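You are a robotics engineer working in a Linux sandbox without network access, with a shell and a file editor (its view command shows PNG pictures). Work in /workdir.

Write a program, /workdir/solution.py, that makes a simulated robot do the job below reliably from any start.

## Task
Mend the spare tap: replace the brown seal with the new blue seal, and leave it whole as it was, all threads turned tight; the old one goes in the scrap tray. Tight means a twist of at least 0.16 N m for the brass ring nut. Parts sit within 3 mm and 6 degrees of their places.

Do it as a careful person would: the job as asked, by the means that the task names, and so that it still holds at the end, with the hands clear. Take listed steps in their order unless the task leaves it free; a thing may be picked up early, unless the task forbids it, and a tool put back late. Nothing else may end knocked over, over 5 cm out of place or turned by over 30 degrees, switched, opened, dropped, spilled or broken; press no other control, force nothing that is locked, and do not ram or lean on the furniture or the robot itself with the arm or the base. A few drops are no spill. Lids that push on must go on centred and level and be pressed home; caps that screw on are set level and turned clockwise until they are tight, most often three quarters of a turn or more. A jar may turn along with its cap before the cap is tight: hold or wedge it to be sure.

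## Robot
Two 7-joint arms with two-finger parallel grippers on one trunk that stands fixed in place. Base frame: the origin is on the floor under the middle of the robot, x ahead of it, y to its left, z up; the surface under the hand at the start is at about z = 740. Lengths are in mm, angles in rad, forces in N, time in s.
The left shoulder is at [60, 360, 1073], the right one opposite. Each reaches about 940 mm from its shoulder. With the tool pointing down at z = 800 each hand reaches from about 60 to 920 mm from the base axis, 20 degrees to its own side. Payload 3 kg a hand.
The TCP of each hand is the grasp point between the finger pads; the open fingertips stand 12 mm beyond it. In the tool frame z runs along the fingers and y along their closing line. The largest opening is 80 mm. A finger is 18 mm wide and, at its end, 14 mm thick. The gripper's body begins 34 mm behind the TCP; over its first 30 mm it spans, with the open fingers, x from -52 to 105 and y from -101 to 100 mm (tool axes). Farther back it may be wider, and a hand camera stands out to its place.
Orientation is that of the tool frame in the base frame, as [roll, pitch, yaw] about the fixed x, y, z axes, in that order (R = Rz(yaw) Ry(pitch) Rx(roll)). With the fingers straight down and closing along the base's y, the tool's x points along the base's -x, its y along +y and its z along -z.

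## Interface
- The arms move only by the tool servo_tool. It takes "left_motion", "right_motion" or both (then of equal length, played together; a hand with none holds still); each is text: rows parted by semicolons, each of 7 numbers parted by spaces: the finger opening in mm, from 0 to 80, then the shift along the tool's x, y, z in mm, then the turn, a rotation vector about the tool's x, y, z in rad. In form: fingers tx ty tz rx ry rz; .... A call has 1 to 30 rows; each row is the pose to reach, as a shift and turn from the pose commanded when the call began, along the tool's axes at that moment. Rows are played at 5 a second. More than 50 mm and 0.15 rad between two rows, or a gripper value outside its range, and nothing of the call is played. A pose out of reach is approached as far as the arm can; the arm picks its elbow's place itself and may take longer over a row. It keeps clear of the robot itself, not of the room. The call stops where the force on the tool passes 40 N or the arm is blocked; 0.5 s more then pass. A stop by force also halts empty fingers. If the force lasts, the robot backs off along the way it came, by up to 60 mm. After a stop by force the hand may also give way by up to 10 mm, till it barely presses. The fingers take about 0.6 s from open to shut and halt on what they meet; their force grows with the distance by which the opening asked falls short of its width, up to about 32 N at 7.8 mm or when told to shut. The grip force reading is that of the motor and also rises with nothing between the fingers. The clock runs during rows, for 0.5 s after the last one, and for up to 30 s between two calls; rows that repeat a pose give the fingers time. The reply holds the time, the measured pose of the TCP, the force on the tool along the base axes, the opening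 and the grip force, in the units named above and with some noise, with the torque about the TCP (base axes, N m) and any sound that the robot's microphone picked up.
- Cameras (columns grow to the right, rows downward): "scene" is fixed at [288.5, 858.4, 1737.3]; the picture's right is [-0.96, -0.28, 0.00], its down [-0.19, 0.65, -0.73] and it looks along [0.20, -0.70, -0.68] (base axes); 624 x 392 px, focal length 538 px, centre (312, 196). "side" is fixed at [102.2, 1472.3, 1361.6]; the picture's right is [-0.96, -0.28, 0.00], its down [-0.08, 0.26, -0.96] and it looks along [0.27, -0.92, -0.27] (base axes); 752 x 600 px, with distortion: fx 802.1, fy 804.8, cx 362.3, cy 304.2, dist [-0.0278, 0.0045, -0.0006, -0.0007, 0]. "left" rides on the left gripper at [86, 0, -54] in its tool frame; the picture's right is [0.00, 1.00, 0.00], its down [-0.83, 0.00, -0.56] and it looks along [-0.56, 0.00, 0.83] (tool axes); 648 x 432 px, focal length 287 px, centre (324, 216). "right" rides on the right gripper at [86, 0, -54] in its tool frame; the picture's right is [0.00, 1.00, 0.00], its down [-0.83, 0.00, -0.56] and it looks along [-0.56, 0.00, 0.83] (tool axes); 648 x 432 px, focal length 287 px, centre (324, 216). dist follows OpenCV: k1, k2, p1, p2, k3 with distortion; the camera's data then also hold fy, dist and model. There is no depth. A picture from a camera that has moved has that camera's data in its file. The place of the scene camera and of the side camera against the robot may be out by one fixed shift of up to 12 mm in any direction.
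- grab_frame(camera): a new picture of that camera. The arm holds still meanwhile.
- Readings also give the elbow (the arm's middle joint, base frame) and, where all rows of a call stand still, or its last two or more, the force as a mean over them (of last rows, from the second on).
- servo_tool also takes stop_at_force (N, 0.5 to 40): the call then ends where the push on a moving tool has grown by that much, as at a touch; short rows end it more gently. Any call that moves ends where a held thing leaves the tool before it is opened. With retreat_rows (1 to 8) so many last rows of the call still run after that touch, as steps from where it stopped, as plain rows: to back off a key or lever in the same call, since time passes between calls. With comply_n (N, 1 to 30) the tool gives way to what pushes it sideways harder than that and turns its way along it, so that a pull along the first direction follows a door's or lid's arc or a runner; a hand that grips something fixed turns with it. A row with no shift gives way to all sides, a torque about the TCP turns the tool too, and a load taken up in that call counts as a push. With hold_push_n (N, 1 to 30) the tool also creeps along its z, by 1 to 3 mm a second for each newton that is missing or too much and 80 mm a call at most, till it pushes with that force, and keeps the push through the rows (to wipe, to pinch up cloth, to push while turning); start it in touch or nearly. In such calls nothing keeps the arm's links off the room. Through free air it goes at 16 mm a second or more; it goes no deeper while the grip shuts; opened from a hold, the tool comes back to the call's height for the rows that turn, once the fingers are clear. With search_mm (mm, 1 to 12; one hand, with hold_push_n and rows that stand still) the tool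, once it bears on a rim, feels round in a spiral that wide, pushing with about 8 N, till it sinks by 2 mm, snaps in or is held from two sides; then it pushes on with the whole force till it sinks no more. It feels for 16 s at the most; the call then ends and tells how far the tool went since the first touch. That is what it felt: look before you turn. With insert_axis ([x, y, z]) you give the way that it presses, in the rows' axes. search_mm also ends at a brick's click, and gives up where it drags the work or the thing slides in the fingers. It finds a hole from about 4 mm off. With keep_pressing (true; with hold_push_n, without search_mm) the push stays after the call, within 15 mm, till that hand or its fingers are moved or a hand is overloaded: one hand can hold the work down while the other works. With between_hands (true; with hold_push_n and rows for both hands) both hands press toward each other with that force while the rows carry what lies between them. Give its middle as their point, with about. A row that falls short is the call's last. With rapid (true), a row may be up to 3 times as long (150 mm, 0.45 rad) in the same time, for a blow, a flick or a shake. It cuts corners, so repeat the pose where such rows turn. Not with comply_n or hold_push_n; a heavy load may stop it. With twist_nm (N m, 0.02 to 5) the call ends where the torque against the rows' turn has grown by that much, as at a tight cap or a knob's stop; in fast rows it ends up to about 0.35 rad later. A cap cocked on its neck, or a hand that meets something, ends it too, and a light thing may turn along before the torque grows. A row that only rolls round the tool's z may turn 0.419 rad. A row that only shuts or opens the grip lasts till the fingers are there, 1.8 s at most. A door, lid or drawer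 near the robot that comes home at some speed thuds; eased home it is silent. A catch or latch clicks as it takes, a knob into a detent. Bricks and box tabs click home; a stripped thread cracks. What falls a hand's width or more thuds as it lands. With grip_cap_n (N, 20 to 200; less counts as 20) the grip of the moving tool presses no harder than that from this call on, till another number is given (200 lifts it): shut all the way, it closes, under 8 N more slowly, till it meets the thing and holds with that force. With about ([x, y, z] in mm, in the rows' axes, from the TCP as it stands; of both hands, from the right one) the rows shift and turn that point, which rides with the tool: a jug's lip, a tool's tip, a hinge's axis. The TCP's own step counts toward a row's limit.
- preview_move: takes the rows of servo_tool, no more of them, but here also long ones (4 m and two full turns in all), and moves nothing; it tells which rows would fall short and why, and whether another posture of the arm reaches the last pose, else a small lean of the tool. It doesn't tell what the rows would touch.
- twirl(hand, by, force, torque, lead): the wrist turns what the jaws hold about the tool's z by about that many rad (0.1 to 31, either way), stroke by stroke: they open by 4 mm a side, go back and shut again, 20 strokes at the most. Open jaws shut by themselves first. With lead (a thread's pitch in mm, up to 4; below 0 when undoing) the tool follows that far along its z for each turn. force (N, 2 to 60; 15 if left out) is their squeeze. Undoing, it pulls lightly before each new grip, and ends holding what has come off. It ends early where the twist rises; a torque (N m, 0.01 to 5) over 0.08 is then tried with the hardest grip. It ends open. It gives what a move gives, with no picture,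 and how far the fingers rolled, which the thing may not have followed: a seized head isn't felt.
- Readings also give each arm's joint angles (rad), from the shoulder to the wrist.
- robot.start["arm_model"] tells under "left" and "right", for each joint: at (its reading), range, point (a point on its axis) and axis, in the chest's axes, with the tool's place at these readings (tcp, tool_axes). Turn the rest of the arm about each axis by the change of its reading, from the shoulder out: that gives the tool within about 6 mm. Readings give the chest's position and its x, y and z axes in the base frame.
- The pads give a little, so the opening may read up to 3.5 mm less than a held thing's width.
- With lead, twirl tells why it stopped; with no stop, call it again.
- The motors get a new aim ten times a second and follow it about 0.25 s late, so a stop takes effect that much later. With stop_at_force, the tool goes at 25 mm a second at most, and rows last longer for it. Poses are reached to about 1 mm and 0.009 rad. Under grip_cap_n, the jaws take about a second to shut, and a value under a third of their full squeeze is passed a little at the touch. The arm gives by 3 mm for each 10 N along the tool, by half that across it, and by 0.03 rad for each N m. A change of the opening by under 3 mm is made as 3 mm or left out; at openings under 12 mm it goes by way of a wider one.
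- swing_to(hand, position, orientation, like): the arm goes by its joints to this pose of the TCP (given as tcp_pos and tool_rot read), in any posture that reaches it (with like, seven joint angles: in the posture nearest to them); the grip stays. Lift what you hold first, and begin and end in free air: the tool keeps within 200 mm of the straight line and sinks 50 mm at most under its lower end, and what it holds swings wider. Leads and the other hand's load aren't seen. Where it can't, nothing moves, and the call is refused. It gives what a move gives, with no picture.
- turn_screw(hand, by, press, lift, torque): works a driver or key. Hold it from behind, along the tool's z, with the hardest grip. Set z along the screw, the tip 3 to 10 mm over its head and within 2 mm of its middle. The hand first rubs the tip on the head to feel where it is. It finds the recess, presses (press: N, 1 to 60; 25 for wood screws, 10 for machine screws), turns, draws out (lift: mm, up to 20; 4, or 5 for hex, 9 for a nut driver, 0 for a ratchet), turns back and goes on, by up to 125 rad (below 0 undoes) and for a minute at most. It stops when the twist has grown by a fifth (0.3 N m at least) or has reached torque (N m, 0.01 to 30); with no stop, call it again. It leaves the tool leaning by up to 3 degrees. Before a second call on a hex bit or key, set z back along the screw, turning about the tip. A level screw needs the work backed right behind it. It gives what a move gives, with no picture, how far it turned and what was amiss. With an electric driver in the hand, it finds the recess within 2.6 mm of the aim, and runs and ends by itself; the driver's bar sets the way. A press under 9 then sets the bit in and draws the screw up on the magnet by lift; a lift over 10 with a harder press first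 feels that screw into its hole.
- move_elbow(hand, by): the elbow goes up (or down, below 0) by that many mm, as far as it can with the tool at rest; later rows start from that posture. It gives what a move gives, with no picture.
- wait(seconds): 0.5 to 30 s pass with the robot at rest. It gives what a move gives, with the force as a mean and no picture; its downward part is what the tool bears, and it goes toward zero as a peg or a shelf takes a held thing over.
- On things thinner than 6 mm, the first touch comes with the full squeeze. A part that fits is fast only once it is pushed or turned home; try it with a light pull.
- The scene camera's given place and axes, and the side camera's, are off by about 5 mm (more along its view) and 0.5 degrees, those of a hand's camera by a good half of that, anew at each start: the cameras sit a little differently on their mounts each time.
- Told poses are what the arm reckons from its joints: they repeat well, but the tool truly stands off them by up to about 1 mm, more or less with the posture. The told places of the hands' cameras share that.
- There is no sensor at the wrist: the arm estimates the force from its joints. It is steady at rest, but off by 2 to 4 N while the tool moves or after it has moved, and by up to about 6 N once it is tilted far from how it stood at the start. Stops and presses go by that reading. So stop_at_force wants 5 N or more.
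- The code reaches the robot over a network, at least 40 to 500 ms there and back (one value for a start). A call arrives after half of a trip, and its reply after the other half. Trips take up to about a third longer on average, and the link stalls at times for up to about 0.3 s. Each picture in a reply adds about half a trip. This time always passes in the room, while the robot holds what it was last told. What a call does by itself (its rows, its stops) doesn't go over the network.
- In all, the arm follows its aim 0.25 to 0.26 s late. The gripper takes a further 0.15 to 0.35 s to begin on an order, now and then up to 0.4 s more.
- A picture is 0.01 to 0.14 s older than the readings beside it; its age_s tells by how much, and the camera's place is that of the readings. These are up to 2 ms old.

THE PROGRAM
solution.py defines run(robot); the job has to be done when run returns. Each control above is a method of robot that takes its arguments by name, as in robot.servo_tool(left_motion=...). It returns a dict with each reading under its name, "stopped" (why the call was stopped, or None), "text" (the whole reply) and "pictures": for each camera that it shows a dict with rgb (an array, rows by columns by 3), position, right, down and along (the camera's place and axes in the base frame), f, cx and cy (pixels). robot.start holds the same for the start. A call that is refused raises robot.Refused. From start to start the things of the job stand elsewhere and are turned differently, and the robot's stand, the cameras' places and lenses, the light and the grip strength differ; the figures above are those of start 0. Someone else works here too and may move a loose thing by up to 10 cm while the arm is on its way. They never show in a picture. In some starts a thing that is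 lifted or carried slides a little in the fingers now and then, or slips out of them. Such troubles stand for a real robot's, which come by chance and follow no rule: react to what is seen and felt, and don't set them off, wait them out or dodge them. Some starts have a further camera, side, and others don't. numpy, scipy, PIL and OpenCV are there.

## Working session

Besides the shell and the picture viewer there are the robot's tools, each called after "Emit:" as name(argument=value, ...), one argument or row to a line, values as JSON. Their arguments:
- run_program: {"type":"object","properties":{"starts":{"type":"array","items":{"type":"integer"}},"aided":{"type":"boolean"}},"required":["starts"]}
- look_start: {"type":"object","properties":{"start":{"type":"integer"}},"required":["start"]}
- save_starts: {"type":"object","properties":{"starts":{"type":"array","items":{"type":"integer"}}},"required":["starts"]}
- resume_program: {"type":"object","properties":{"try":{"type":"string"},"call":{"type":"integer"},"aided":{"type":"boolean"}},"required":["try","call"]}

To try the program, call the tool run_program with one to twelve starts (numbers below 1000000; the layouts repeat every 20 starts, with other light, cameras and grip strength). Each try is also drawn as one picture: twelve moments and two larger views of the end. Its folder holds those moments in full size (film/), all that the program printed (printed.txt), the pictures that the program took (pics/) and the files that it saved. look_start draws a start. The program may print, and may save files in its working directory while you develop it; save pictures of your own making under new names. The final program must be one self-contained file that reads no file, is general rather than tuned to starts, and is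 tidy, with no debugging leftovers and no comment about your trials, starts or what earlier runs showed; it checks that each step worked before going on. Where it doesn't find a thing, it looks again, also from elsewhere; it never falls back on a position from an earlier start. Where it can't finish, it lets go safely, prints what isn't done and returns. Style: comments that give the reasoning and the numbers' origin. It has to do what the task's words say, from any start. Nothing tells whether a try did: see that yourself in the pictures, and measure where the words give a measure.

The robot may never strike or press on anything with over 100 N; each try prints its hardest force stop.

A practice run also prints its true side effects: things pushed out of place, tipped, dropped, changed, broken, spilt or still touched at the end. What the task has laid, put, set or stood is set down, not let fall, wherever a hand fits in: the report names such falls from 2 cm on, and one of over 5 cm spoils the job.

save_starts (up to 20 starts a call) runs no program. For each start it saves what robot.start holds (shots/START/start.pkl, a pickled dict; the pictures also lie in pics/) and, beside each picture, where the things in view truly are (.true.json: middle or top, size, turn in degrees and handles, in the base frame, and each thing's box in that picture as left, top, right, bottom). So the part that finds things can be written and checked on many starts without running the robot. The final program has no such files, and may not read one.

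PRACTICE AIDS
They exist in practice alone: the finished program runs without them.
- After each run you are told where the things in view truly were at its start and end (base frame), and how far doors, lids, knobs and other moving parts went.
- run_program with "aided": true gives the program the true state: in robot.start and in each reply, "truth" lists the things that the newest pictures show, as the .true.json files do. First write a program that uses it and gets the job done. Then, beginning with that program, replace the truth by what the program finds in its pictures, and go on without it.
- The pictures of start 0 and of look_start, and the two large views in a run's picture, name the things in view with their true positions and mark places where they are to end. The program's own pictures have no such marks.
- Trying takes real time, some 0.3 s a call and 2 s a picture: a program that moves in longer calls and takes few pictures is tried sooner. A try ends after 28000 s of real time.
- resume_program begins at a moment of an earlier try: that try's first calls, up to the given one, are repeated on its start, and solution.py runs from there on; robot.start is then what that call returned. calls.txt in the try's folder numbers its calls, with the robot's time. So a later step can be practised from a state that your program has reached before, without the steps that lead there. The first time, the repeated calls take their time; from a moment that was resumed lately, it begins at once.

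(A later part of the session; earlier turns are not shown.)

Emit:
run_program(
  starts=[11,6,7,9,13,16,17,18],
  aided=true,
)

```text
start 11: the program ran to its end; ended at 603 s after 276 calls; force stops 0; side effects: none; picture: runs/046_start11/film.png
truly, at the start (base frame, mm): foot gasket middle [735.0, -200.0, 777.0], turned -90.0 degrees; foot flange middle [735.0, -200.0, 785.0], turned -90.0 degrees; blue seal middle [547.0, -148.0, 756.0], turned -93.0 degrees; swivel spout middle [671.0, -155.0, 839.0], turned 145.0 degrees; slip ring middle [735.0, -199.0, 840.0], turned -90.0 degrees; dome cover middle [735.0, -200.0, 856.0], turned -90.0 degrees; chrome handle middle [735.0, -237.0, 887.0], turned -90.0 degrees; brown seal middle [735.0, -200.0, 795.0], turned -90.0 degrees; scrap top [805.0, 10.0, 744.0], turned -90.0 degrees; swan neck spout middle [725.0, 280.0, 810.0], turned -90.0 degrees; blue knob middle [625.0, 290.0, 753.0], turned -90.0 degrees; clear housing middle [615.0, 380.0, 804.0], turned -90.0 degrees; clear housing middle [715.0, 380.0, 804.0], turned -90.0 degrees; ring rest middle [551.0, -78.0, 746.0], turned -93.0 degrees; scrap tray middle [805.0, 10.0, 751.0], turned -90.0 degrees; clear housing middle [815.0, 380.0, 804.0], turned -90.0 degrees
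truly, at the end (base frame, mm): foot gasket middle [735.0, -200.0, 777.0], turned -90.0 degrees; foot flange middle [735.0, -200.0, 785.0], turned -90.0 degrees; blue seal middle [735.0, -200.0, 795.0], turned 86.0 degrees; swivel spout middle [671.0, -155.0, 839.0], turned 145.0 degrees; slip ring middle [735.0, -200.0, 839.0], turned -103.0 degrees; dome cover middle [735.0, -200.0, 856.0], turned -90.0 degrees; chrome handle middle [735.0, -237.0, 887.0], turned -90.0 degrees; brown seal middle [809.0, 10.0, 748.0], turned -92.0 degrees; scrap top [806.0, 10.0, 744.0], turned -90.0 degrees; leaflet middle [974.0, -191.0, 873.0], turned -91.0 degrees; clear housing middle [615.0, 380.0, 804.0], turned -90.0 degrees; ring rest middle [552.0, -78.0, 746.0], turned -93.0 degrees; scrap tray middle [806.0, 10.0, 751.0], turned -90.0 degrees; clear housing middle [715.0, 380.0, 804.0], turned -90.0 degrees; blue knob middle [625.0, 290.0, 753.0], turned -90.0 degrees; swan neck spout middle [725.0, 280.0, 810.0], turned -90.0 degrees
   brown seal: [0. 0. 0.] 0.0 0.41
   blue seal: [0. 0. 0.] 0.0 0.41
Trying to put on the spout: the fingers closed to 0, which is not the spout.
   spout: [0. 0. 0.] 0.0 0.53
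   slip ring: [-0.5  1.4  0.7] 0.2 0.50
   ring nut: [0. 0. 0.] 0.0 0.66
   dome: [0. 0. 0.] 0.0 0.66
   handle: [0. 0. 0.] 0.0 0.78
The tap is mended.
t=603 calls=276

start 6: the program ran to its end; ended at 616 s after 278 calls; force stops 0; side effects: none; picture: runs/046_start6/film.png
truly, at the start (base frame, mm): foot gasket middle [735.0, -50.0, 777.0], turned -90.0 degrees; foot flange middle [735.0, -50.0, 785.0], turned -90.0 degrees; blue seal middle [618.0, 131.0, 756.0], turned -83.0 degrees; swivel spout middle [671.0, -5.0, 839.0], turned 145.0 degrees; slip ring middle [735.0, -49.0, 840.0], turned -90.0 degrees; dome cover middle [735.0, -50.0, 856.0], turned -90.0 degrees; chrome handle middle [735.0, -87.0, 887.0], turned -90.0 degrees; brown seal middle [735.0, -50.0, 795.0], turned -90.0 degrees; scrap top [805.0, 160.0, 744.0], turned -90.0 degrees; ring rest middle [609.0, 201.0, 746.0], turned -83.0 degrees; blue knob middle [625.0, 440.0, 753.0], turned -90.0 degrees; swan neck spout middle [725.0, 430.0, 810.0], turned -90.0 degrees; clear housing middle [615.0, 530.0, 804.0], turned -90.0 degrees; scrap tray middle [805.0, 160.0, 751.0], turned -90.0 degrees; clear housing middle [715.0, 530.0, 804.0], turned -90.0 degrees
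truly, at the end (base frame, mm): foot gasket middle [735.0, -50.0, 777.0], turned -90.0 degrees; foot flange middle [735.0, -50.0, 785.0], turned -90.0 degrees; blue seal middle [734.0, -50.0, 795.0], turned 102.0 degrees; swivel spout middle [672.0, -3.0, 839.0], turned 143.0 degrees; slip ring middle [735.0, -50.0, 839.0], turned -82.0 degrees; dome cover middle [735.0, -50.0, 856.0], turned -90.0 degrees; chrome handle middle [735.0, -87.0, 887.0], turned -89.0 degrees; brown seal middle [804.0, 163.0, 748.0], turned -96.0 degrees; scrap top [805.0, 160.0, 744.0], turned -90.0 degrees; leaflet middle [974.0, -39.0, 873.0], turned -91.0 degrees; scrap tray middle [805.0, 160.0, 751.0], turned -90.0 degrees; clear housing middle [615.0, 530.0, 804.0], turned -90.0 degrees; ring rest middle [608.0, 201.0, 746.0], turned -84.0 degrees; blue knob middle [625.0, 440.0, 753.0], turned -90.0 degrees; clear housing middle [715.0, 530.0, 804.0], turned -90.0 degrees; swan neck spout middle [725.0, 430.0, 810.0], turned -90.0 degrees
   brown seal: [0. 0. 0.] 0.0 0.48
   blue seal: [0. 0. 0.] 0.0 0.44
   spout: [0. 0. 0.] 0.0 0.60
   slip ring: [0. 0. 0.] 0.0 0.54
   ring nut: [0. 0. 0.] 0.0 0.66
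   dome: [0. 0. 0.] 0.0 0.60
   handle: [0. 0. 0.] 0.0 0.75
The tap is mended.
t=615 calls=278

start 7: the program ran to its end; ended at 631 s after 285 calls; force stops 0; side effects: none; picture: runs/046_start7/film.png
truly, at the start (base frame, mm): foot gasket middle [685.0, -100.0, 777.0], turned -90.0 degrees; foot flange middle [685.0, -100.0, 785.0], turned -90.0 degrees; blue seal middle [633.0, 113.0, 756.0], turned -83.0 degrees; swivel spout middle [621.0, -55.0, 839.0], turned 145.0 degrees; slip ring middle [685.0, -99.0, 840.0], turned -90.0 degrees; dome cover middle [685.0, -100.0, 856.0], turned -90.0 degrees; chrome handle middle [685.0, -137.0, 887.0], turned -90.0 degrees; brown seal middle [685.0, -100.0, 795.0], turned -90.0 degrees; scrap top [755.0, 110.0, 744.0], turned -90.0 degrees; ring rest middle [625.0, 183.0, 746.0], turned -83.0 degrees
truly, at the end (base frame, mm): foot gasket middle [685.0, -100.0, 777.0], turned -90.0 degrees; foot flange middle [685.0, -100.0, 785.0], turned -90.0 degrees; blue seal middle [685.0, -99.0, 795.0], turned 100.0 degrees; swivel spout middle [622.0, -54.0, 839.0], turned 144.0 degrees; slip ring middle [685.0, -100.0, 839.0], turned -104.0 degrees; dome cover middle [685.0, -100.0, 856.0], turned -90.0 degrees; chrome handle middle [684.0, -137.0, 887.0], turned -91.0 degrees; brown seal middle [756.0, 110.0, 748.0], turned -111.0 degrees; scrap top [755.0, 110.0, 744.0], turned -90.0 degrees; leaflet middle [925.0, -95.0, 873.0], turned -91.0 degrees; clear housing middle [565.0, 480.0, 804.0], turned -90.0 degrees; scrap tray middle [755.0, 110.0, 751.0], turned -90.0 degrees; clear housing middle [665.0, 480.0, 804.0], turned -90.0 degrees; blue knob middle [575.0, 390.0, 753.0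], turned -90.0 degrees; swan neck spout middle [675.0, 380.0, 810.0], turned -90.0 degrees; ring rest middle [626.0, 183.0, 746.0], turned -82.0 degrees
Trying to put the brown seal in the scrap tray: the brown seal slipped out of the fingers.
   brown seal: [0. 0. 0.] 0.0 0.58
   blue seal: [0. 0. 0.] 0.0 0.41
   spout: [0. 0. 0.] 0.0 0.58
   slip ring: [0. 0. 0.] 0.0 0.41
   ring nut: [0. 0. 0.] 0.0 0.64
   dome: [0. 0. 0.] 0.0 0.57
Trying to put on the handle: the handle slipped out of the fingers.
   handle: [0. 0. 0.] 0.0 0.73
The tap is mended.
t=630 calls=285

start 9: the program ran to its end; ended at 819 s after 352 calls; force stops 0; side effects: none; picture: runs/046_start9/film.png
truly, at the start (base frame, mm): foot gasket middle [685.0, -100.0, 777.0], turned -90.0 degrees; foot flange middle [685.0, -100.0, 785.0], turned -90.0 degrees; blue seal middle [546.0, -15.0, 756.0], turned -97.0 degrees; swivel spout middle [621.0, -55.0, 839.0], turned 145.0 degrees; slip ring middle [685.0, -100.0, 840.0], turned -90.0 degrees; dome cover middle [685.0, -100.0, 856.0], turned -90.0 degrees; chrome handle middle [685.0, -137.0, 887.0], turned -90.0 degrees; brown seal middle [685.0, -100.0, 795.0], turned -90.0 degrees; scrap top [755.0, 110.0, 744.0], turned -90.0 degrees; ring rest middle [555.0, 54.0, 746.0], turned -97.0 degrees; clear housing middle [565.0, 480.0, 804.0], turned -90.0 degrees; blue knob middle [575.0, 390.0, 753.0], turned -90.0 degrees; swan neck spout middle [675.0, 379.0, 810.0], turned -90.0 degrees
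truly, at the end (base frame, mm): foot gasket middle [685.0, -100.0, 777.0], turned -90.0 degrees; foot flange middle [685.0, -100.0, 785.0], turned -90.0 degrees; blue seal middle [685.0, -100.0, 795.0], turned 79.0 degrees; swivel spout middle [622.0, -54.0, 839.0], turned 144.0 degrees; slip ring middle [685.0, -101.0, 839.0], turned -82.0 degrees; valve cartridge middle [685.0, -100.0, 853.0], turned -90.0 degrees; dome cover middle [685.0, -100.0, 856.0], turned -90.0 degrees; chrome handle middle [619.0, -246.0, 753.0], turned 58.0 degrees; brown seal middle [755.0, 111.0, 748.0], turned -90.0 degrees; scrap top [755.0, 110.0, 744.0], turned -90.0 degrees; clear housing middle [565.0, 480.0, 804.0], turned -90.0 degrees; clear housing middle [665.0, 480.0, 804.0], turned -90.0 degrees; blue knob middle [575.0, 390.0, 753.0], turned -90.0 degrees; swan neck spout middle [675.0, 379.0, 810.0], turned -90.0 degrees; clear housing middle [765.0, 480.0, 804.0], turned -90.0 degrees; leaflet middle [925.0, -21.0, 873.0], turned -88.0 degrees
Trying to take off the ring nut: the ring nut slipped out of the fingers.
   brown seal: [-0.9  1.2  0.5] 0.1 0.74
   blue seal: [0. 0. 0.] 0.0 0.47
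   spout: [0. 0. 0.] 0.0 0.66
Trying to put on the slip ring: the slip ring is no longer where it was.
   slip ring: [0. 0. 0.] 0.0 0.52
   ring nut: [0. 0. 0.] 0.0 0.67
   dome: [0. 0. 0.] 0.0 0.65
Trying to put on the handle: the handle slipped out of the fingers.
Trying to put on the handle: the handle is not to be seen.
Trying to put on the handle: the handle is not to be seen.
Trying to put on the handle: the handle is not to be seen.
Trying to put on the handle: the handle is not to be seen.
Not done: put on the handle.
t=818 calls=352

start 13: the program ran to its end; ended at 898 s after 367 calls; force stops 0; side effects: none; picture: runs/046_start13/film.png
truly, at the start (base frame, mm): foot gasket middle [685.0, -100.0, 777.0], turned -90.0 degrees; foot flange middle [685.0, -100.0, 785.0], turned -90.0 degrees; blue seal middle [630.0, 127.0, 756.0], turned -103.0 degrees; swivel spout middle [621.0, -55.0, 839.0], turned 145.0 degrees; slip ring middle [685.0, -100.0, 840.0], turned -90.0 degrees; dome cover middle [685.0, -100.0, 856.0], turned -90.0 degrees; chrome handle middle [685.0, -137.0, 887.0], turned -90.0 degrees; brown seal middle [685.0, -100.0, 795.0], turned -90.0 degrees; scrap top [755.0, 110.0, 744.0], turned -90.0 degrees; swan neck spout middle [675.0, 379.0, 810.0], turned -90.0 degrees; ring rest middle [645.0, 196.0, 746.0], turned -103.0 degrees; clear housing middle [665.0, 480.0, 804.0], turned -90.0 degrees; blue knob middle [575.0, 390.0, 753.0], turned -90.0 degrees; clear housing middle [565.0, 480.0, 804.0], turned -90.0 degrees; scrap tray middle [755.0, 110.0, 751.0], turned -90.0 degrees; clear housing middle [765.0, 480.0, 804.0], turned -90.0 degrees
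truly, at the end (base frame, mm): foot gasket middle [685.0, -100.0, 777.0], turned -90.0 degrees; foot flange middle [685.0, -100.0, 785.0], turned -90.0 degrees; blue seal middle [685.0, -100.0, 795.0], turned 73.0 degrees; swivel spout middle [622.0, -53.0, 839.0], turned 143.0 degrees; slip ring middle [685.0, -100.0, 840.0], turned -105.0 degrees; valve cartridge middle [685.0, -100.0, 853.0], turned -90.0 degrees; dome cover middle [685.0, -100.0, 856.0], turned -91.0 degrees; chrome handle middle [674.0, -414.0, 755.0], turned -17.0 degrees; brown seal middle [758.0, 114.0, 748.0], turned -167.0 degrees; scrap top [755.0, 110.0, 744.0], turned -90.0 degrees; clear housing middle [565.0, 480.0, 804.0], turned -90.0 degrees; clear housing middle [665.0, 480.0, 804.0], turned -90.0 degrees; blue knob middle [575.0, 390.0, 753.0], turned -90.0 degrees; swan neck spout middle [675.0, 379.0, 810.0], turned -90.0 degrees; clear housing middle [765.0, 480.0, 804.0], turned -90.0 degrees; ring rest middle [648.0, 196.0, 746.0], turned -102.0 degrees
Trying to put the brown seal in the scrap tray: the brown seal slipped out of the fingers.
Trying to put the brown seal in the scrap tray: the brown seal slipped out of the fingers.
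   brown seal: [0. 0. 0.] 0.0 0.37
   blue seal: [0. 0. 0.] 0.0 0.43
   spout: [0. 0. 0.] 0.0 0.66
   slip ring: [0. 0. 0.] 0.0 0.47
   ring nut: [0. 0. 0.] 0.0 0.66
Trying to put on the dome: the dome slipped out of the fingers.
   dome: [0. 0. 0.] 0.0 0.59
Trying to put on the handle: the handle slipped out of the fingers.
Trying to put on the handle: the handle is not to be seen.
Trying to put on the handle: the handle is not to be seen.
Trying to put on the handle: the handle is not to be seen.
Trying to put on the handle: the right hand cannot reach its goal.
Not done: put on the handle.
t=898 calls=367

start 16: the program ran to its end; ended at 480 s after 241 calls; force stops 4, the hardest at 40 N; side effects: none; picture: runs/046_start16/film.png
truly, at the start (base frame, mm): foot gasket middle [685.0, -150.0, 777.0], turned -90.0 degrees; foot flange middle [685.0, -150.0, 785.0], turned -90.0 degrees; blue seal middle [501.0, -16.0, 756.0], turned -73.0 degrees; swivel spout middle [621.0, -105.0, 839.0], turned 145.0 degrees; slip ring middle [685.0, -150.0, 840.0], turned -90.0 degrees; dome cover middle [685.0, -150.0, 856.0], turned -90.0 degrees; chrome handle middle [685.0, -187.0, 887.0], turned -90.0 degrees; brown seal middle [685.0, -150.0, 795.0], turned -90.0 degrees; scrap top [755.0, 60.0, 744.0], turned -90.0 degrees; ring rest middle [480.0, 51.0, 746.0], turned -73.0 degrees; swan neck spout middle [675.0, 329.0, 810.0], turned -90.0 degrees; blue knob middle [575.0, 340.0, 753.0], turned -90.0 degrees; scrap tray middle [755.0, 60.0, 751.0], turned -90.0 degrees; clear housing middle [565.0, 430.0, 804.0], turned -90.0 degrees; clear housing middle [665.0, 430.0, 804.0], turned -90.0 degrees; clear housing middle [765.0, 430.0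, 804.0], turned -90.0 degrees
truly, at the end (base frame, mm): foot gasket middle [685.0, -150.0, 777.0], turned -89.0 degrees; foot flange middle [685.0, -150.0, 785.0], turned -90.0 degrees; blue seal middle [501.0, -16.0, 756.0], turned -73.0 degrees; swivel spout middle [691.0, -358.0, 791.0], turned -159.0 degrees; slip ring middle [535.0, -246.0, 744.0], turned -137.0 degrees; valve cartridge middle [685.0, -150.0, 853.0], turned -91.0 degrees; brass ring nut middle [535.0, -322.0, 748.0], turned -105.0 degrees; dome cover middle [535.0, -395.0, 752.0], turned -146.0 degrees; chrome handle middle [534.0, -507.0, 758.0], turned -90.0 degrees; brown seal middle [692.0, -153.0, 853.0], turned -71.0 degrees; scrap top [755.0, 60.0, 744.0], turned -90.0 degrees; leaflet middle [931.0, -166.0, 873.0], turned -90.0 degrees; clear housing middle [565.0, 430.0, 804.0], turned -90.0 degrees; scrap tray middle [755.0, 60.0, 751.0], turned -90.0 degrees; clear housing middle [665.0, 430.0, 804.0], turned -90.0 degrees; blue knob middle [575.0, 340.0, 753.0], turned -90.0 degrees
Trying to put the brown seal in the scrap tray: the brown seal slipped out of the fingers.
Trying to put the brown seal in the scrap tray: the brown seal slipped out of the fingers.
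Trying to put the brown seal in the scrap tray: the brown seal slipped out of the fingers.
Trying to put the brown seal in the scrap tray: the right hand met something on its way.
Trying to put the brown seal in the scrap tray: the brown seal slipped out of the fingers.
Not done: put the brown seal in the scrap tray; put on the blue seal; put on the spout; put on the slip ring; put on the ring nut; put on the dome; put on the handle.
t=480 calls=241

start 17: the program ran to its end; ended at 599 s after 268 calls; force stops 0; side effects: none; picture: runs/046_start17/film.png
truly, at the start (base frame, mm): foot gasket middle [685.0, -100.0, 777.0], turned -90.0 degrees; foot flange middle [685.0, -100.0, 785.0], turned -90.0 degrees; blue seal middle [493.0, 6.0, 756.0], turned -126.0 degrees; swivel spout middle [621.0, -55.0, 839.0], turned 145.0 degrees; slip ring middle [685.0, -99.0, 840.0], turned -90.0 degrees; dome cover middle [685.0, -100.0, 856.0], turned -90.0 degrees; chrome handle middle [685.0, -137.0, 887.0], turned -90.0 degrees; brown seal middle [685.0, -100.0, 795.0], turned -90.0 degrees; scrap top [755.0, 110.0, 744.0], turned -90.0 degrees; ring rest middle [534.0, 62.0, 746.0], turned -126.0 degrees; blue knob middle [575.0, 390.0, 753.0], turned -90.0 degrees; swan neck spout middle [675.0, 380.0, 810.0], turned -90.0 degrees; clear housing middle [565.0, 480.0, 804.0], turned -90.0 degrees; scrap tray middle [755.0, 110.0, 751.0], turned -90.0 degrees; clear housing middle [665.0, 480.0, 804.0], turned -90.0 degrees
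truly, at the end (base frame, mm): foot gasket middle [685.0, -100.0, 777.0], turned -90.0 degrees; foot flange middle [684.0, -100.0, 785.0], turned -90.0 degrees; blue seal middle [685.0, -99.0, 795.0], turned 53.0 degrees; swivel spout middle [621.0, -55.0, 839.0], turned 144.0 degrees; slip ring middle [685.0, -100.0, 839.0], turned -103.0 degrees; dome cover middle [685.0, -100.0, 856.0], turned -90.0 degrees; chrome handle middle [685.0, -137.0, 887.0], turned -90.0 degrees; brown seal middle [757.0, 112.0, 748.0], turned -88.0 degrees; scrap top [758.0, 111.0, 744.0], turned -89.0 degrees; leaflet middle [920.0, -108.0, 873.0], turned -90.0 degrees; clear housing middle [565.0, 480.0, 804.0], turned -90.0 degrees; ring rest middle [532.0, 62.0, 746.0], turned -127.0 degrees; scrap tray middle [758.0, 111.0, 751.0], turned -89.0 degrees; blue knob middle [575.0, 390.0, 753.0], turned -90.0 degrees; clear housing middle [665.0, 480.0, 804.0], turned -90.0 degrees; swan neck spout middle [675.0, 380.0, 810.0], turned -90.0 degrees
   brown seal: [1.3 1.1 4.5] 2.3 0.62
   blue seal: [0. 0. 0.] 0.0 0.44
   spout: [0. 0. 0.] 0.0 0.62
   slip ring: [0. 0. 0.] 0.0 0.48
   ring nut: [0. 0. 0.] 0.0 0.70
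   dome: [0. 0. 0.] 0.0 0.65
   handle: [0. 0. 0.] 0.0 0.75
The tap is mended.
t=598 calls=268

start 18: the program ran to its end; ended at 669 s after 298 calls; force stops 1, the hardest at 40 N; side effects: none; picture: runs/046_start18/film.png
truly, at the start (base frame, mm): foot gasket middle [735.0, -100.0, 777.0], turned -90.0 degrees; foot flange middle [735.0, -100.0, 785.0], turned -90.0 degrees; blue seal middle [586.0, -41.0, 756.0], turned -124.0 degrees; swivel spout middle [671.0, -55.0, 839.0], turned 145.0 degrees; slip ring middle [735.0, -100.0, 840.0], turned -90.0 degrees; dome cover middle [735.0, -100.0, 856.0], turned -90.0 degrees; chrome handle middle [735.0, -137.0, 887.0], turned -90.0 degrees; brown seal middle [735.0, -100.0, 795.0], turned -90.0 degrees; scrap top [805.0, 110.0, 744.0], turned -90.0 degrees; ring rest middle [625.0, 17.0, 746.0], turned -124.0 degrees; blue knob middle [625.0, 390.0, 753.0], turned -90.0 degrees; clear housing middle [615.0, 480.0, 804.0], turned -90.0 degrees; swan neck spout middle [725.0, 379.0, 810.0], turned -90.0 degrees
truly, at the end (base frame, mm): foot gasket middle [735.0, -100.0, 777.0], turned -90.0 degrees; foot flange middle [735.0, -100.0, 785.0], turned -90.0 degrees; blue seal middle [735.0, -100.0, 795.0], turned 56.0 degrees; swivel spout middle [672.0, -54.0, 839.0], turned 144.0 degrees; slip ring middle [735.0, -101.0, 839.0], turned -104.0 degrees; dome cover middle [735.0, -100.0, 856.0], turned -90.0 degrees; chrome handle middle [735.0, -137.0, 887.0], turned -90.0 degrees; brown seal middle [809.0, 108.0, 748.0], turned -110.0 degrees; scrap top [805.0, 110.0, 744.0], turned -90.0 degrees; ring rest middle [631.0, 18.0, 746.0], turned -123.0 degrees; leaflet middle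 [983.0, -108.0, 873.0], turned -90.0 degrees; scrap tray middle [805.0, 110.0, 751.0], turned -90.0 degrees; clear housing middle [615.0, 480.0, 804.0], turned -90.0 degrees; blue knob middle [625.0, 390.0, 753.0], turned -90.0 degrees; clear housing middle [715.0, 480.0, 804.0], turned -90.0 degrees; swan neck spout middle [725.0, 379.0, 810.0], turned -90.0 degrees
Trying to put the brown seal in the scrap tray: the brown seal slipped out of the fingers.
Trying to put the brown seal in the scrap tray: the brown seal slipped out of the fingers.
   brown seal: [0. 0. 0.] 0.0 0.44
   blue seal: [0. 0. 0.] 0.0 0.44
   spout: [0. 0. 0.] 0.0 0.67
   slip ring: [0. 0. 0.] 0.0 0.57
   ring nut: [0. 0. 0.] 0.0 0.68
   dome: [0. 0. 0.] 0.0 0.53
   handle: [0. 0. 0.] 0.0 0.72
The tap is mended.
t=669 calls=298
```

```bash
cd /workdir && wc -l src/*.py && cat src/a_head.py
```

```text
  144 src/a_head.py
  196 src/b_vision.py
  149 src/c_find.py
  228 src/d_hand.py
  562 src/e_job.py
 1279 total
"""Mend the spare tap: strip it down, swap the brown seal for the blue one, and rebuild it.

From the bottom up the tap is: flange, seal, spout sleeve, slip ring, ring nut, dome and handle.
All of them are threaded on a brass post, which ends in a thin stem. The right hand does the work;
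the left one takes the old seal to the tray, which lies on its side. Things are found with the
hand cameras, and each step is checked by sight, touch, grip width or sound before the next.

Lengths are in mm, forces in N and angles in degrees, unless a name says otherwise.
"""
from collections import namedtuple
from functools import partial

import cv2
import numpy as np
from scipy import ndimage
from scipy.optimize import least_squares
from scipy.spatial.transform import Rotation

UP = np.array([0.0, 0.0, 1.0])
FLAT = np.array([1.0, 1.0, 0.0])


def unit(vector):
    return vector / np.linalg.norm(vector)


def level(heading):
    """A level frame whose x points along a heading."""
    return Rotation.from_euler('z', heading, degrees=True).as_matrix()


def leaning(heading, angle):
    """The same frame with its x dipped by an angle."""
    return Rotation.from_euler('ZY', [heading, angle], degrees=True).as_matrix()


def toward(heading):
    return level(heading)[:, 0]


def heading_of(vector):
    return np.degrees(np.arctan2(vector[1], vector[0]))


def nearest_turn(angle, near, period=360):
    """The angle, give or take whole periods, that lies nearest to another."""
    return near + (angle - near + period / 2) % period - period / 2


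def apart(one, other):
    """Distance as seen from above."""
    return np.linalg.norm((one - other) * FLAT, axis=-1)


def at_height(point, z):
    return point * FLAT + z * UP


class Pose(namedtuple('Pose', 'base frame score', defaults=(np.eye(3), 0.0))):
    """The middle of a part's underside, its frame (x along its lever or tube, z along its
    axis), and how well a picture bore that out."""

    @property
    def axis(self):
        return self.frame[:, 2]

    @property
    def heading(self):
        return heading_of(self.frame[:, 0])

    @property
    def lean(self):
        return np.degrees(np.arccos(np.clip(self.axis[2], -1, 1)))

    def turned(self, point, turn):
        """Turned about a point by a rotation vector in degrees."""
        matrix = Rotation.from_rotvec(turn, degrees=True).as_matrix()
        return Pose(point + matrix @ (self.base - point), matrix @ self.frame)


class Trouble(Exception):
    """A step did not work; it may be tried again."""


class Slip(Trouble):
    """A part has left the fingers at this pose."""

    def __init__(self, part, pose):
        super().__init__(f'the {part.name} slipped out of the fingers')
        self.part, self.pose = part, pose


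# --------------------------------------------------------------------------
# The tap and its bench. These are the parts' own sizes, not their places.
# --------------------------------------------------------------------------

TABLE = 740.0               # given by the task
BLOCK_TOP = TABLE + 35      # the tap's wooden block, 145 along the lever and 100 across
POST_TOP = TABLE + 115      # the post is 40 thick
STEM_TOP = TABLE + 143      # the stem is 8 thick
PEG_PLATE = TABLE + 12      # the spout's parking peg is as thick as the post ...
PEG_TOP = TABLE + 46        # ... and stands on a plate of 110 by 80
RAILS = TABLE + 12          # the rest that the new seal comes on
TRAY_FLOOR, TRAY_RIM, TRAY_SIZE = TABLE + 4, TABLE + 22, (100, 130)
CLEAR = TABLE + 205         # at this height of the TCP any held part passes over the stem
PITCH = 1.5                 # of the nut's thread, which is three turns long

# circles: radius, height over the underside, and the arc that can be seen (0 faces the camera).
# rods: straight edges (radius 0) or tubes, from one point to another in the part's frame.
Shape = namedtuple('Shape', 'circles rods', defaults=((),))

# seat: height of the underside on the finished tap; slack: how far above that it may come to
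# rest before it is pushed or turned home; hold: height of the TCP over the underside; width: what
# the grip reads; face: radius and height of a circle on its top that shows its colour.
Part = namedtuple('Part', 'name seat slack hold width colour face shape')

HANDLE = Part('handle', TABLE + 129, 4, 19, 37.5, 'grey', (11, 28), Shape(
    [(5.75, 28, 0, 180), (16, 28, 0, 180), (19, 24.75, 30, 180)],
    [((30, side, 24.2), (85, side, 33.6), 0) for side in (-8, 8)]))
DOME = Part('dome', TABLE + 104, 3.5, 16, 56.2, 'grey', (16, 24), Shape(
    [(26, 21.5, 0, 180), (7.5, 24.4, 0, 180), (28.5, 0, 0, 60)]))
NUT = Part('ring nut', TABLE + 104, 7.5, 16, 48.8, 'brown', (17, 17), Shape(
    [(24.5, 17.2, 0, 180), (9, 16.6, 0, 180), (24.8, 0, 0, 60)]))
SLIP_RING = Part('slip ring', TABLE + 96, 6, 14, 49.5, 'grey', (23, 8), Shape(
    [(25, 8, 0, 180), (21, 8, 0, 180), (25.5, 0.5, 0, 60), (21, 0.5, 130, 180)]))
SPOUT = Part('spout', TABLE + 59, 2.5, 40, 18.7, 'grey', (23.5, 37), Shape(
    [(25.5, 35.5, 0, 180), (21.7, 36, 0, 180), (20.7, 35, 0, 180)],
    [((35, 0, 30.3), (140, 0, 68), 9.5)]))
OLD_SEAL = Part('brown seal', TABLE + 51, 2, 14, 49.5, 'brown', (23.3, 8), Shape(
    [(25.3, 6.5, 90, 180), (21.3, 7, 0, 90), (25.3, 1.5, 0, 90), (21.3, 1.5, 90, 180)]))
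NEW_SEAL = OLD_SEAL._replace(name='blue seal', colour='blue')
SQUASHED = 22.7             # what the grip reads on a seal with nothing inside it
TUBE_GRIP = 62              # the spout is held this far out, where its tube clears the block

PLATE = [(-35, -39.5, 12), (75, -39.5, 12), (75, 39.5, 12), (-35, 39.5, 12)]
PEG = Shape([(17.1, 46, 0, 180)], [(PLATE[k - 1], PLATE[k], 0) for k in range(4)])

# What the hand camera sees down the held sleeve: the far side of its lower rim, which shows its
# tilt (counted twice, being short), and the top of the peg or the post, measured from the table.
HELD_SPOUT = SPOUT.shape._replace(circles=SPOUT.shape.circles + [(20.7, 1, 120, 180)] * 2)
PEG_END = Shape([(17.1, 46, 60, 180)])
POST_END = Shape([(14, 116, 60, 180), (19.5, 115.5, 90, 180)])
```

```bash
cd /workdir && cat src/b_vision.py src/c_find.py
```

```text
# --------------------------------------------------------------------------
# Vision: every part is round, so it is found by fitting its circular edges.
# --------------------------------------------------------------------------

FINE, COARSE = 0.8, 1.6     # blur in px for measuring an edge and for finding it
EDGE_FLOOR = 0.3            # gradients below this are wood grain or noise
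GRID_LIMIT = 30000          # poses per search, about half a second
SEEN = 0.4                  # a part in plain view scores 0.5 to 0.9, bare wood under 0.3


class View:
    """One picture of a hand camera, with the camera's corrected pose."""

    def __init__(self, picture, shift, mount):
        self.rgb = np.asarray(picture['rgb'], np.float32)
        self.focal = float(picture['f'])
        self.centre = np.array([picture['cx'], picture['cy']]) - 0.5
        self.told_eye = np.array(picture['position'], float)
        self.told_frame = np.array([picture[k] for k in ('right', 'down', 'along')], float)
        self.fields = {}
        self.place(shift, mount)

    def place(self, shift, mount):
        """shift: told camera place against the TCP readings (base axes);
        mount: how the camera sits off its mount (3 mm values, 3 rad values)."""
        self.eye = self.told_eye - shift + mount[:3] @ self.told_frame
        self.frame = Rotation.from_rotvec(mount[3:]).as_matrix().T @ self.told_frame

    def project(self, points):
        local = (np.asarray(points, float) - self.eye) @ self.frame.T
        return self.centre + self.focal * local[..., :2] / np.maximum(local[..., 2:], 1.0)

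    def on_level(self, pixels, z):
        """Where the rays of these pixels meet the height z."""
        flat = (np.asarray(pixels, float) - self.centre) / self.focal
        rays = flat @ self.frame[:2] + self.frame[2]
        return self.eye + rays * (z - self.eye[2]) / np.minimum(rays[..., 2:], -1e-3)

    def shows(self, points):
        pixels = self.project(points)
        return np.all((pixels > 1) & (pixels < np.array(self.rgb.shape[1::-1]) - 2), axis=-1)

    def edges(self, blur):
        """Colour gradient as (cos 2a, sin 2a, 1) * strength, so that its sign does not matter."""
        if blur not in self.fields:
            soft = cv2.GaussianBlur(np.sqrt(self.rgb + 8), (0, 0), blur)
            gx, gy = cv2.Sobel(soft, -1, 1, 0) / 8, cv2.Sobel(soft, -1, 0, 1) / 8
            xx, yy, xy = (gx * gx).mean(2), (gy * gy).mean(2), (gx * gy).mean(2)
            self.fields[blur] = np.dstack([xx - yy, 2 * xy, xx + yy])
        return self.fields[blur]

    def crossing(self, points, tangents):
        """Pixels of points on an edge, and the edge's normals in the picture."""
        pixels = self.project(points)
        along = self.project(points + 0.1 * tangents) - pixels
        along /= np.linalg.norm(along, axis=-1, keepdims=True) + 1e-9
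        return pixels, along[..., ::-1] * [1, -1]

    def support(self, points, tangents, blur=FINE, floor=EDGE_FLOOR):
        """Per point: 1 on a clear edge of the right direction, 0 on a blank, -1 on one across."""
        pixels, normals = self.crossing(points, tangents)
        field = sample(self.edges(blur), pixels)
        return across(field, normals) / (field[..., 2] + floor ** 2)

    def nearest_edge(self, pixels, normals, reach):
        """Per point: the distance in pixels to the best edge along its normal, and its merit."""
        steps = np.arange(-reach - 0.5, reach + 0.6, 0.5)
        field = sample(self.edges(FINE), pixels[:, None] + steps[:, None] * normals[:, None])
        power = np.sqrt(np.maximum(across(field, normals[:, None]), 0))
        before, here, after = power[:, :-2], power[:, 1:-1], power[:, 2:]
        merit = ((here >= before) & (here > after)) * here / (here + EDGE_FLOOR)
        merit /= 1 + (steps[1:-1] / reach) ** 2
        vertex = 0.25 * (before - after) / np.minimum(before - 2 * here + after, -1e-6)
        best = np.arange(len(merit)), merit.argmax(1)
        return np.c_[steps[1:-1][best[1]] + np.clip(vertex[best], -0.25, 0.25), merit[best]]

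    def colour(self, points):
        return np.median(sample(self.rgb, self.project(points[self.shows(points)])), axis=0)


def sample(image, pixels):
    """Bilinear look-up for any array of pixels (remap wants them as a small 2-D grid)."""
    flat = pixels.reshape(-1, 2).astype(np.float32)
    grid = np.vstack([flat, np.zeros((1024 - len(flat) % 1024, 2), np.float32)])
    values = cv2.remap(image, grid.reshape(-1, 1024, 2), None, cv2.INTER_LINEAR)
    return values.reshape(-1, image.shape[2])[:len(flat)].reshape(*pixels.shape[:-1], -1)


def across(field, normals):
    nx, ny = normals[..., 0], normals[..., 1]
    return field[..., 0] * (nx * nx - ny * ny) + field[..., 1] * 2 * nx * ny


def outline(shape, pose, eye):
    """Points (from the pose's base) and tangents of the edges that an eye there sees, and
    whether each point follows a spin about the axis: circles look the same at any spin."""
    axis, eye = pose.axis, eye - pose.base
    near = unit(np.cross(axis, np.cross(eye, axis)) + 1e-6 * pose.frame[:, 0])
    side = np.cross(axis, near)
    points, tangents, spins = [], [], []
    for radius, height, first, last in shape.circles:
        count = max(3, round((last - first) / 180 * (8 + 0.8 * radius)))
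        half = np.radians(first + (last - first) * (np.arange(count) + 0.5) / count)
        angle = np.r_[half, -half][:, None]
        points.append(radius * (np.cos(angle) * near + np.sin(angle) * side) + height * axis)
        tangents.append(np.cos(angle) * side - np.sin(angle) * near)
        spins.append(np.zeros(2 * count))
    for start, end, radius in shape.rods:
        start, end = pose.frame @ start, pose.frame @ end
        flank = radius * unit(np.cross(end - start, eye - start))
        for offset in (flank, -flank) if radius else (0,):
            points.append(np.linspace(start, end, 14) + offset)
            tangents.append(np.tile(unit(end - start), (14, 1)))
            spins.append(np.ones(14))
    return np.vstack(points), np.vstack(tangents), np.concatenate(spins)


def fit(views, shape, guess, spread, along=np.eye(3), accept=None):
    """Fit a shape to one or more views; None if no pose passes accept.

    spread holds six half-ranges: shifts along the columns of `along` (mm), tilts about its
    first two columns and a spin about the shape's own axis (degrees). A grid over them finds
    the likely poses, the best few are drawn onto the edges by least squares, and the one with
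    most support is returned.
    """
    spread = np.array(spread, float)
    models = [(view, *outline(shape, guess, view.eye)) for view in views]
    pivot = guess.axis * np.mean([circle[1] for circle in shape.circles] or 0)

    def tilts(states):
        return Rotation.from_rotvec(np.radians(states[:, 3:5]) @ along[:, :2].T).as_matrix()

    def turned(states, vectors, spins):
        angle = np.radians(states[:, 5, None, None]) * spins[:, None]
        if spread[5]:
            round_axis = np.cross(guess.axis, vectors)
            vectors = (vectors + np.sin(angle) * round_axis
                       + (1 - np.cos(angle)) * np.cross(guess.axis, round_axis))
        return vectors @ tilts(states).transpose(0, 2, 1)

    def moved(states, points, spins):
        shifts = guess.base + pivot + states[:, :3] @ along.T
        return turned(states, points - pivot, spins) + shifts[:, None]

    def support(states, blur, floor, every=1):
        total = 0
        for view, *model in models:
            points, tangents, spins = (values[::every] for values in model)
            where = moved(states, points, spins)
            marks = view.support(where, turned(states, tangents, spins), blur, floor)
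            total += marks.sum(1) / np.maximum(view.shows(where).sum(1), 0.7 * len(points))
        return total / len(models)

    def slopes(view, points, tangents, spins, state):
        """Pixels and normals of the outline, and how fast it moves across with each value."""
        pixels, normals = view.crossing(moved(state[None], points, spins)[0],
                                        turned(state[None], tangents, spins)[0])
        motion = view.project(moved(state + 0.1 * np.eye(6), points, spins)) - pixels
        return pixels, normals, 10 * (motion * normals).sum(-1).T

    def refine(state):
        stiffness = np.diag(1 / np.maximum(spread, 1e-3) ** 2)
        for reach in (3, 2, 1.5, 1.5):
            rows = []
            for model in models:
                pixels, normals, slope = slopes(*model, state)
                rows.append(np.c_[slope, model[0].nearest_edge(pixels, normals, reach)])
            rows = np.vstack(rows)
            slope, miss, merit, step = rows[:, :6], rows[:, 6], rows[:, 7], np.zeros(6)
            for _ in range(4):
                weight = 0.3 * merit / (1 + ((miss - slope @ step) / 0.8) ** 2)
                step = np.linalg.solve(slope.T @ (slope * weight[:, None]) + stiffness,
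                                       slope.T @ (weight * miss) - stiffness @ state)
            state = state + step
        return state

    def pose_of(state, score):
        spin = Rotation.from_rotvec(np.radians(state[5]) * guess.axis).as_matrix()
        return Pose(moved(state[None], np.zeros((1, 3)), np.zeros(1))[0, 0],
                    tilts(state[None])[0] @ spin @ guess.frame, score)

    # Grid steps move the outline by about 2 px, the width of a blurred edge.
    speeds = [np.sqrt((slopes(*model, np.zeros(6))[2] ** 2).mean(0)) for model in models]
    steps = spread * np.max(speeds, axis=0) / 2.0
    while np.prod(2 * np.round(steps) + 1) > GRID_LIMIT:
        steps *= 0.93
    ticks = [np.linspace(-half, half, 2 * count + 1) if count else [0.0]
             for half, count in zip(spread, np.round(steps).astype(int))]
    grid = np.stack(np.meshgrid(*ticks, indexing='ij'), -1)
    states = grid.reshape(-1, 6)
    scores = np.concatenate([support(states[k:k + 4000], COARSE, EDGE_FLOOR / 2, 2)
                             for k in range(0, len(states), 4000)]).reshape(grid.shape[:-1])
    peaks = np.flatnonzero(scores == ndimage.maximum_filter(scores, 3))
    states = np.array([refine(states[k]) for k in peaks[np.argsort(-scores.flat[peaks])[:10]]])
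    poses = map(pose_of, states, support(states, FINE, EDGE_FLOOR))
    return max(filter(accept, poses), key=lambda pose: pose.score, default=None)


def confirm(view, shape, belief, spread, along=np.eye(3), trust=1.5):
    """The believed pose, unless the picture clearly speaks for another one within spread.

    Dead reckoning from the last grip is finer than a fit (about 1 mm and 2 degrees), so it is
    kept while the fit stays within trust (mm, and twice as many degrees) of it.
    """
    near = fit([view], shape, belief, np.minimum(spread, 1), along)
    wide = fit([view], shape, belief, spread, along)
    seen = wide if wide.score > near.score + 0.06 else near
    turn = np.degrees(Rotation.from_matrix(seen.frame @ belief.frame.T).magnitude())
    if seen.score < SEEN or max(np.linalg.norm(seen.base - belief.base), turn / 2) < trust:
        return belief._replace(score=seen.score)
    return seen


def best(poses):
    return max((pose for pose in poses if pose and pose.score > SEEN),
               key=lambda pose: pose.score, default=None)


def with_heading(views, part, pose, spread=180):
    """The pose, spun so that the part's lever or tube lies on the edges in the views."""
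    spun = fit(views, Shape([], part.shape.rods), pose, (0, 0, 0, 0, 0, spread))
    return pose._replace(frame=spun.frame)


def circle(radius, count=36):
    angles = np.arange(count) * 2 * np.pi / count
    return radius * np.c_[np.cos(angles), np.sin(angles), np.zeros(count)]


def has_colour(view, part, pose):
    """Blue over red is about 0.3 on brass, wood and the old seal, 0.9 on chrome and white
    plastic and over 5 on the new seal; the limits leave room for a camera's colour cast."""
    face = pose.base + (circle(part.face[0]) + part.face[1] * UP) @ pose.frame.T
    if view.shows(face).mean() < 0.6:
        return False
    red, _, blue = view.colour(face)
    low, high = {'brown': (0, 0.62), 'grey': (0.55, 1.6), 'blue': (2, np.inf)}[part.colour]
    return low <= blue / (red + 1) < high


def tints(view):
    """Masks of the red and the blue pixels; the green terms keep orange wood out of the red."""
    red, green, blue = np.moveaxis(cv2.GaussianBlur(view.rgb, (0, 0), 0.7), 2, 0)
    total = red + green + blue + 30
    return ((red - 1.5 * green - np.maximum(green - blue, 0)) / total > 0.07,
            (blue - red) / total > 0.14)


def blobs(mask, least):
    """The pixels (column, row) of each patch of a mask with at least so many."""
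    count, labels, stats, _ = cv2.connectedComponentsWithStats(mask.astype(np.uint8))
    return [np.argwhere(labels == k)[:, ::-1] for k in range(1, count) if stats[k, 4] >= least]


def find_handle(view, z):
    """The handle with its underside at height z, by the half red, half blue dot on its top."""
    top = z + HANDLE.face[1]
    reds, blues = ([(view.on_level(blob.mean(0), top), len(blob)) for blob in blobs(mask, 6)]
                   for mask in tints(view))
    # The halves' middles lie 5 apart, and the lever points square to the line between them.
    guesses = [Pose(at_height((red + blue) / 2, z), level(heading_of(red - blue) - 90))
               for red, red_area in reds for blue, blue_area in blues
               if 2.5 < apart(red, blue) < 9 and 0.25 < red_area / blue_area < 4]
    # The distance is left free while fitting, as an uncalibrated camera may be 8 off along its view.
    rays = [Rotation.align_vectors([guess.base + HANDLE.face[1] * UP - view.eye], [UP])[0]
            for guess in guesses]
    pose = best(fit([view], Shape(HANDLE.shape.circles), guess, (2, 2, 8, 0, 0, 0), ray.as_matrix())
                for guess, ray in zip(guesses, rays))
    return pose and pose._replace(
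        base=at_height(view.on_level(view.project(pose.base + HANDLE.face[1] * UP), top), z))


def find_flat(view, part, near, reach):
    """A part that lies flat on the table, the rails or the block, within reach of a point."""
    if part is HANDLE:
        poses = [find_handle(view, z) for z in (TABLE, BLOCK_TOP)]
        poses = [with_heading([view], part, pose, 25) for pose in poses if pose]
    elif part is NEW_SEAL:
        # A patch of blue says where to fit; a ring's worth of it is some hundred pixels.
        poses = [fit([view], part.shape, Pose(view.on_level(blob.mean(0), z + 4) - 4 * UP),
                     (12, 12, 0, 0, 0, 0), accept=partial(has_colour, view, part))
                 for blob in blobs(tints(view)[1], 60) for z in (TABLE, RAILS, BLOCK_TOP)]
    else:
        poses = [fit([view], Shape(part.shape.circles), Pose(at_height(near, z)),
                     (reach, reach, 0, 0, 0, 0), accept=partial(has_colour, view, part))
                 for z in (TABLE, BLOCK_TOP)]
    return best(pose for pose in poses if pose and apart(pose.base, near) < 1.5 * reach)


def find_on_post(views, part, foot, top):
    """A part on an upright post, anywhere from its foot to its top, upright or hanging askew."""
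    def accept(pose):
        return pose.base[2] > foot[2] - 3 and all(has_colour(view, part, pose) for view in views)

    shape, span = Shape(part.shape.circles), (top - foot[2]) / 2
    poses = [fit(views, shape, Pose(foot + span * UP), (1, 1, span, 4, 4, 0), accept=accept)]
    if part.face[1] == 8:
        # A thin ring that misses the post hangs from its rim, 9 off the axis and 42 degrees over.
        for heading in range(0, 360, 30):
            frame = leaning(heading, 42)
            base = at_height(foot, POST_TOP - 2) + 9 * toward(heading) - 4 * frame[:, 2]
            poses.append(fit(views, shape, Pose(base, frame), (2, 2, 2, 6, 6, 0), accept=accept))
    pose = best(poses)
    return with_heading(views, part, pose) if pose and part.shape.rods else pose


def find_tray(view):
    """The middle of the red patch that has the tray's size, or None."""
    for blob in sorted(blobs(tints(view)[0], 800), key=len, reverse=True):
        rim = view.on_level(blob, TRAY_RIM)[:, :2].astype(np.float32)
        middle, sides, _ = cv2.minAreaRect(rim)
        if np.allclose(sorted(sides), TRAY_SIZE, atol=16):
            return np.array([*middle, TRAY_FLOOR])
    return None


def clutter(view, spot):
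    """The share of the table round a spot that shows edges stronger than wood grain."""
    points = spot + np.vstack([circle(radius, 2 * radius) for radius in range(5, 56, 5)])
    strength = sample(view.edges(COARSE), view.project(points))[:, 2]
    return np.mean((strength > EDGE_FLOOR ** 2) | ~view.shows(points))


def calibrate(views, shift, guess):
    """The tap's axis and the camera's mount error, from views of the handle from several sides.

    A mount error turns with the hand and the handle does not, which tells the two apart.
    """
    dot = HANDLE.face[1] * UP
    sightings = [(view, find_handle(view, HANDLE.seat)) for view in views]
    sightings = [(view, view.project(pose.base + dot)) for view, pose in sightings
                 if pose and apart(pose.base, guess) < 25]
    if len(sightings) < len(views) - 2:
        raise Trouble('the handle cannot be made out from all sides')

    def misses(values):
        for view, _ in sightings:
            view.place(shift, values[2:])
        point = np.array([*values[:2], HANDLE.seat]) + dot
        pixels = [(view.project(point) - pixel) / 0.7 for view, pixel in sightings]
        # The task puts the mount error at about 3 mm (more along the view) and a quarter degree.
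        return np.r_[np.concatenate(pixels), values[2:] / [2.5, 2.5, 5, 0.004, 0.004, 0.004]]

    values = least_squares(misses, np.r_[guess[:2], np.zeros(6)], x_scale=[1] * 5 + [0.003] * 3).x
    return np.array([*values[:2], 0.0]), values[2:]
```

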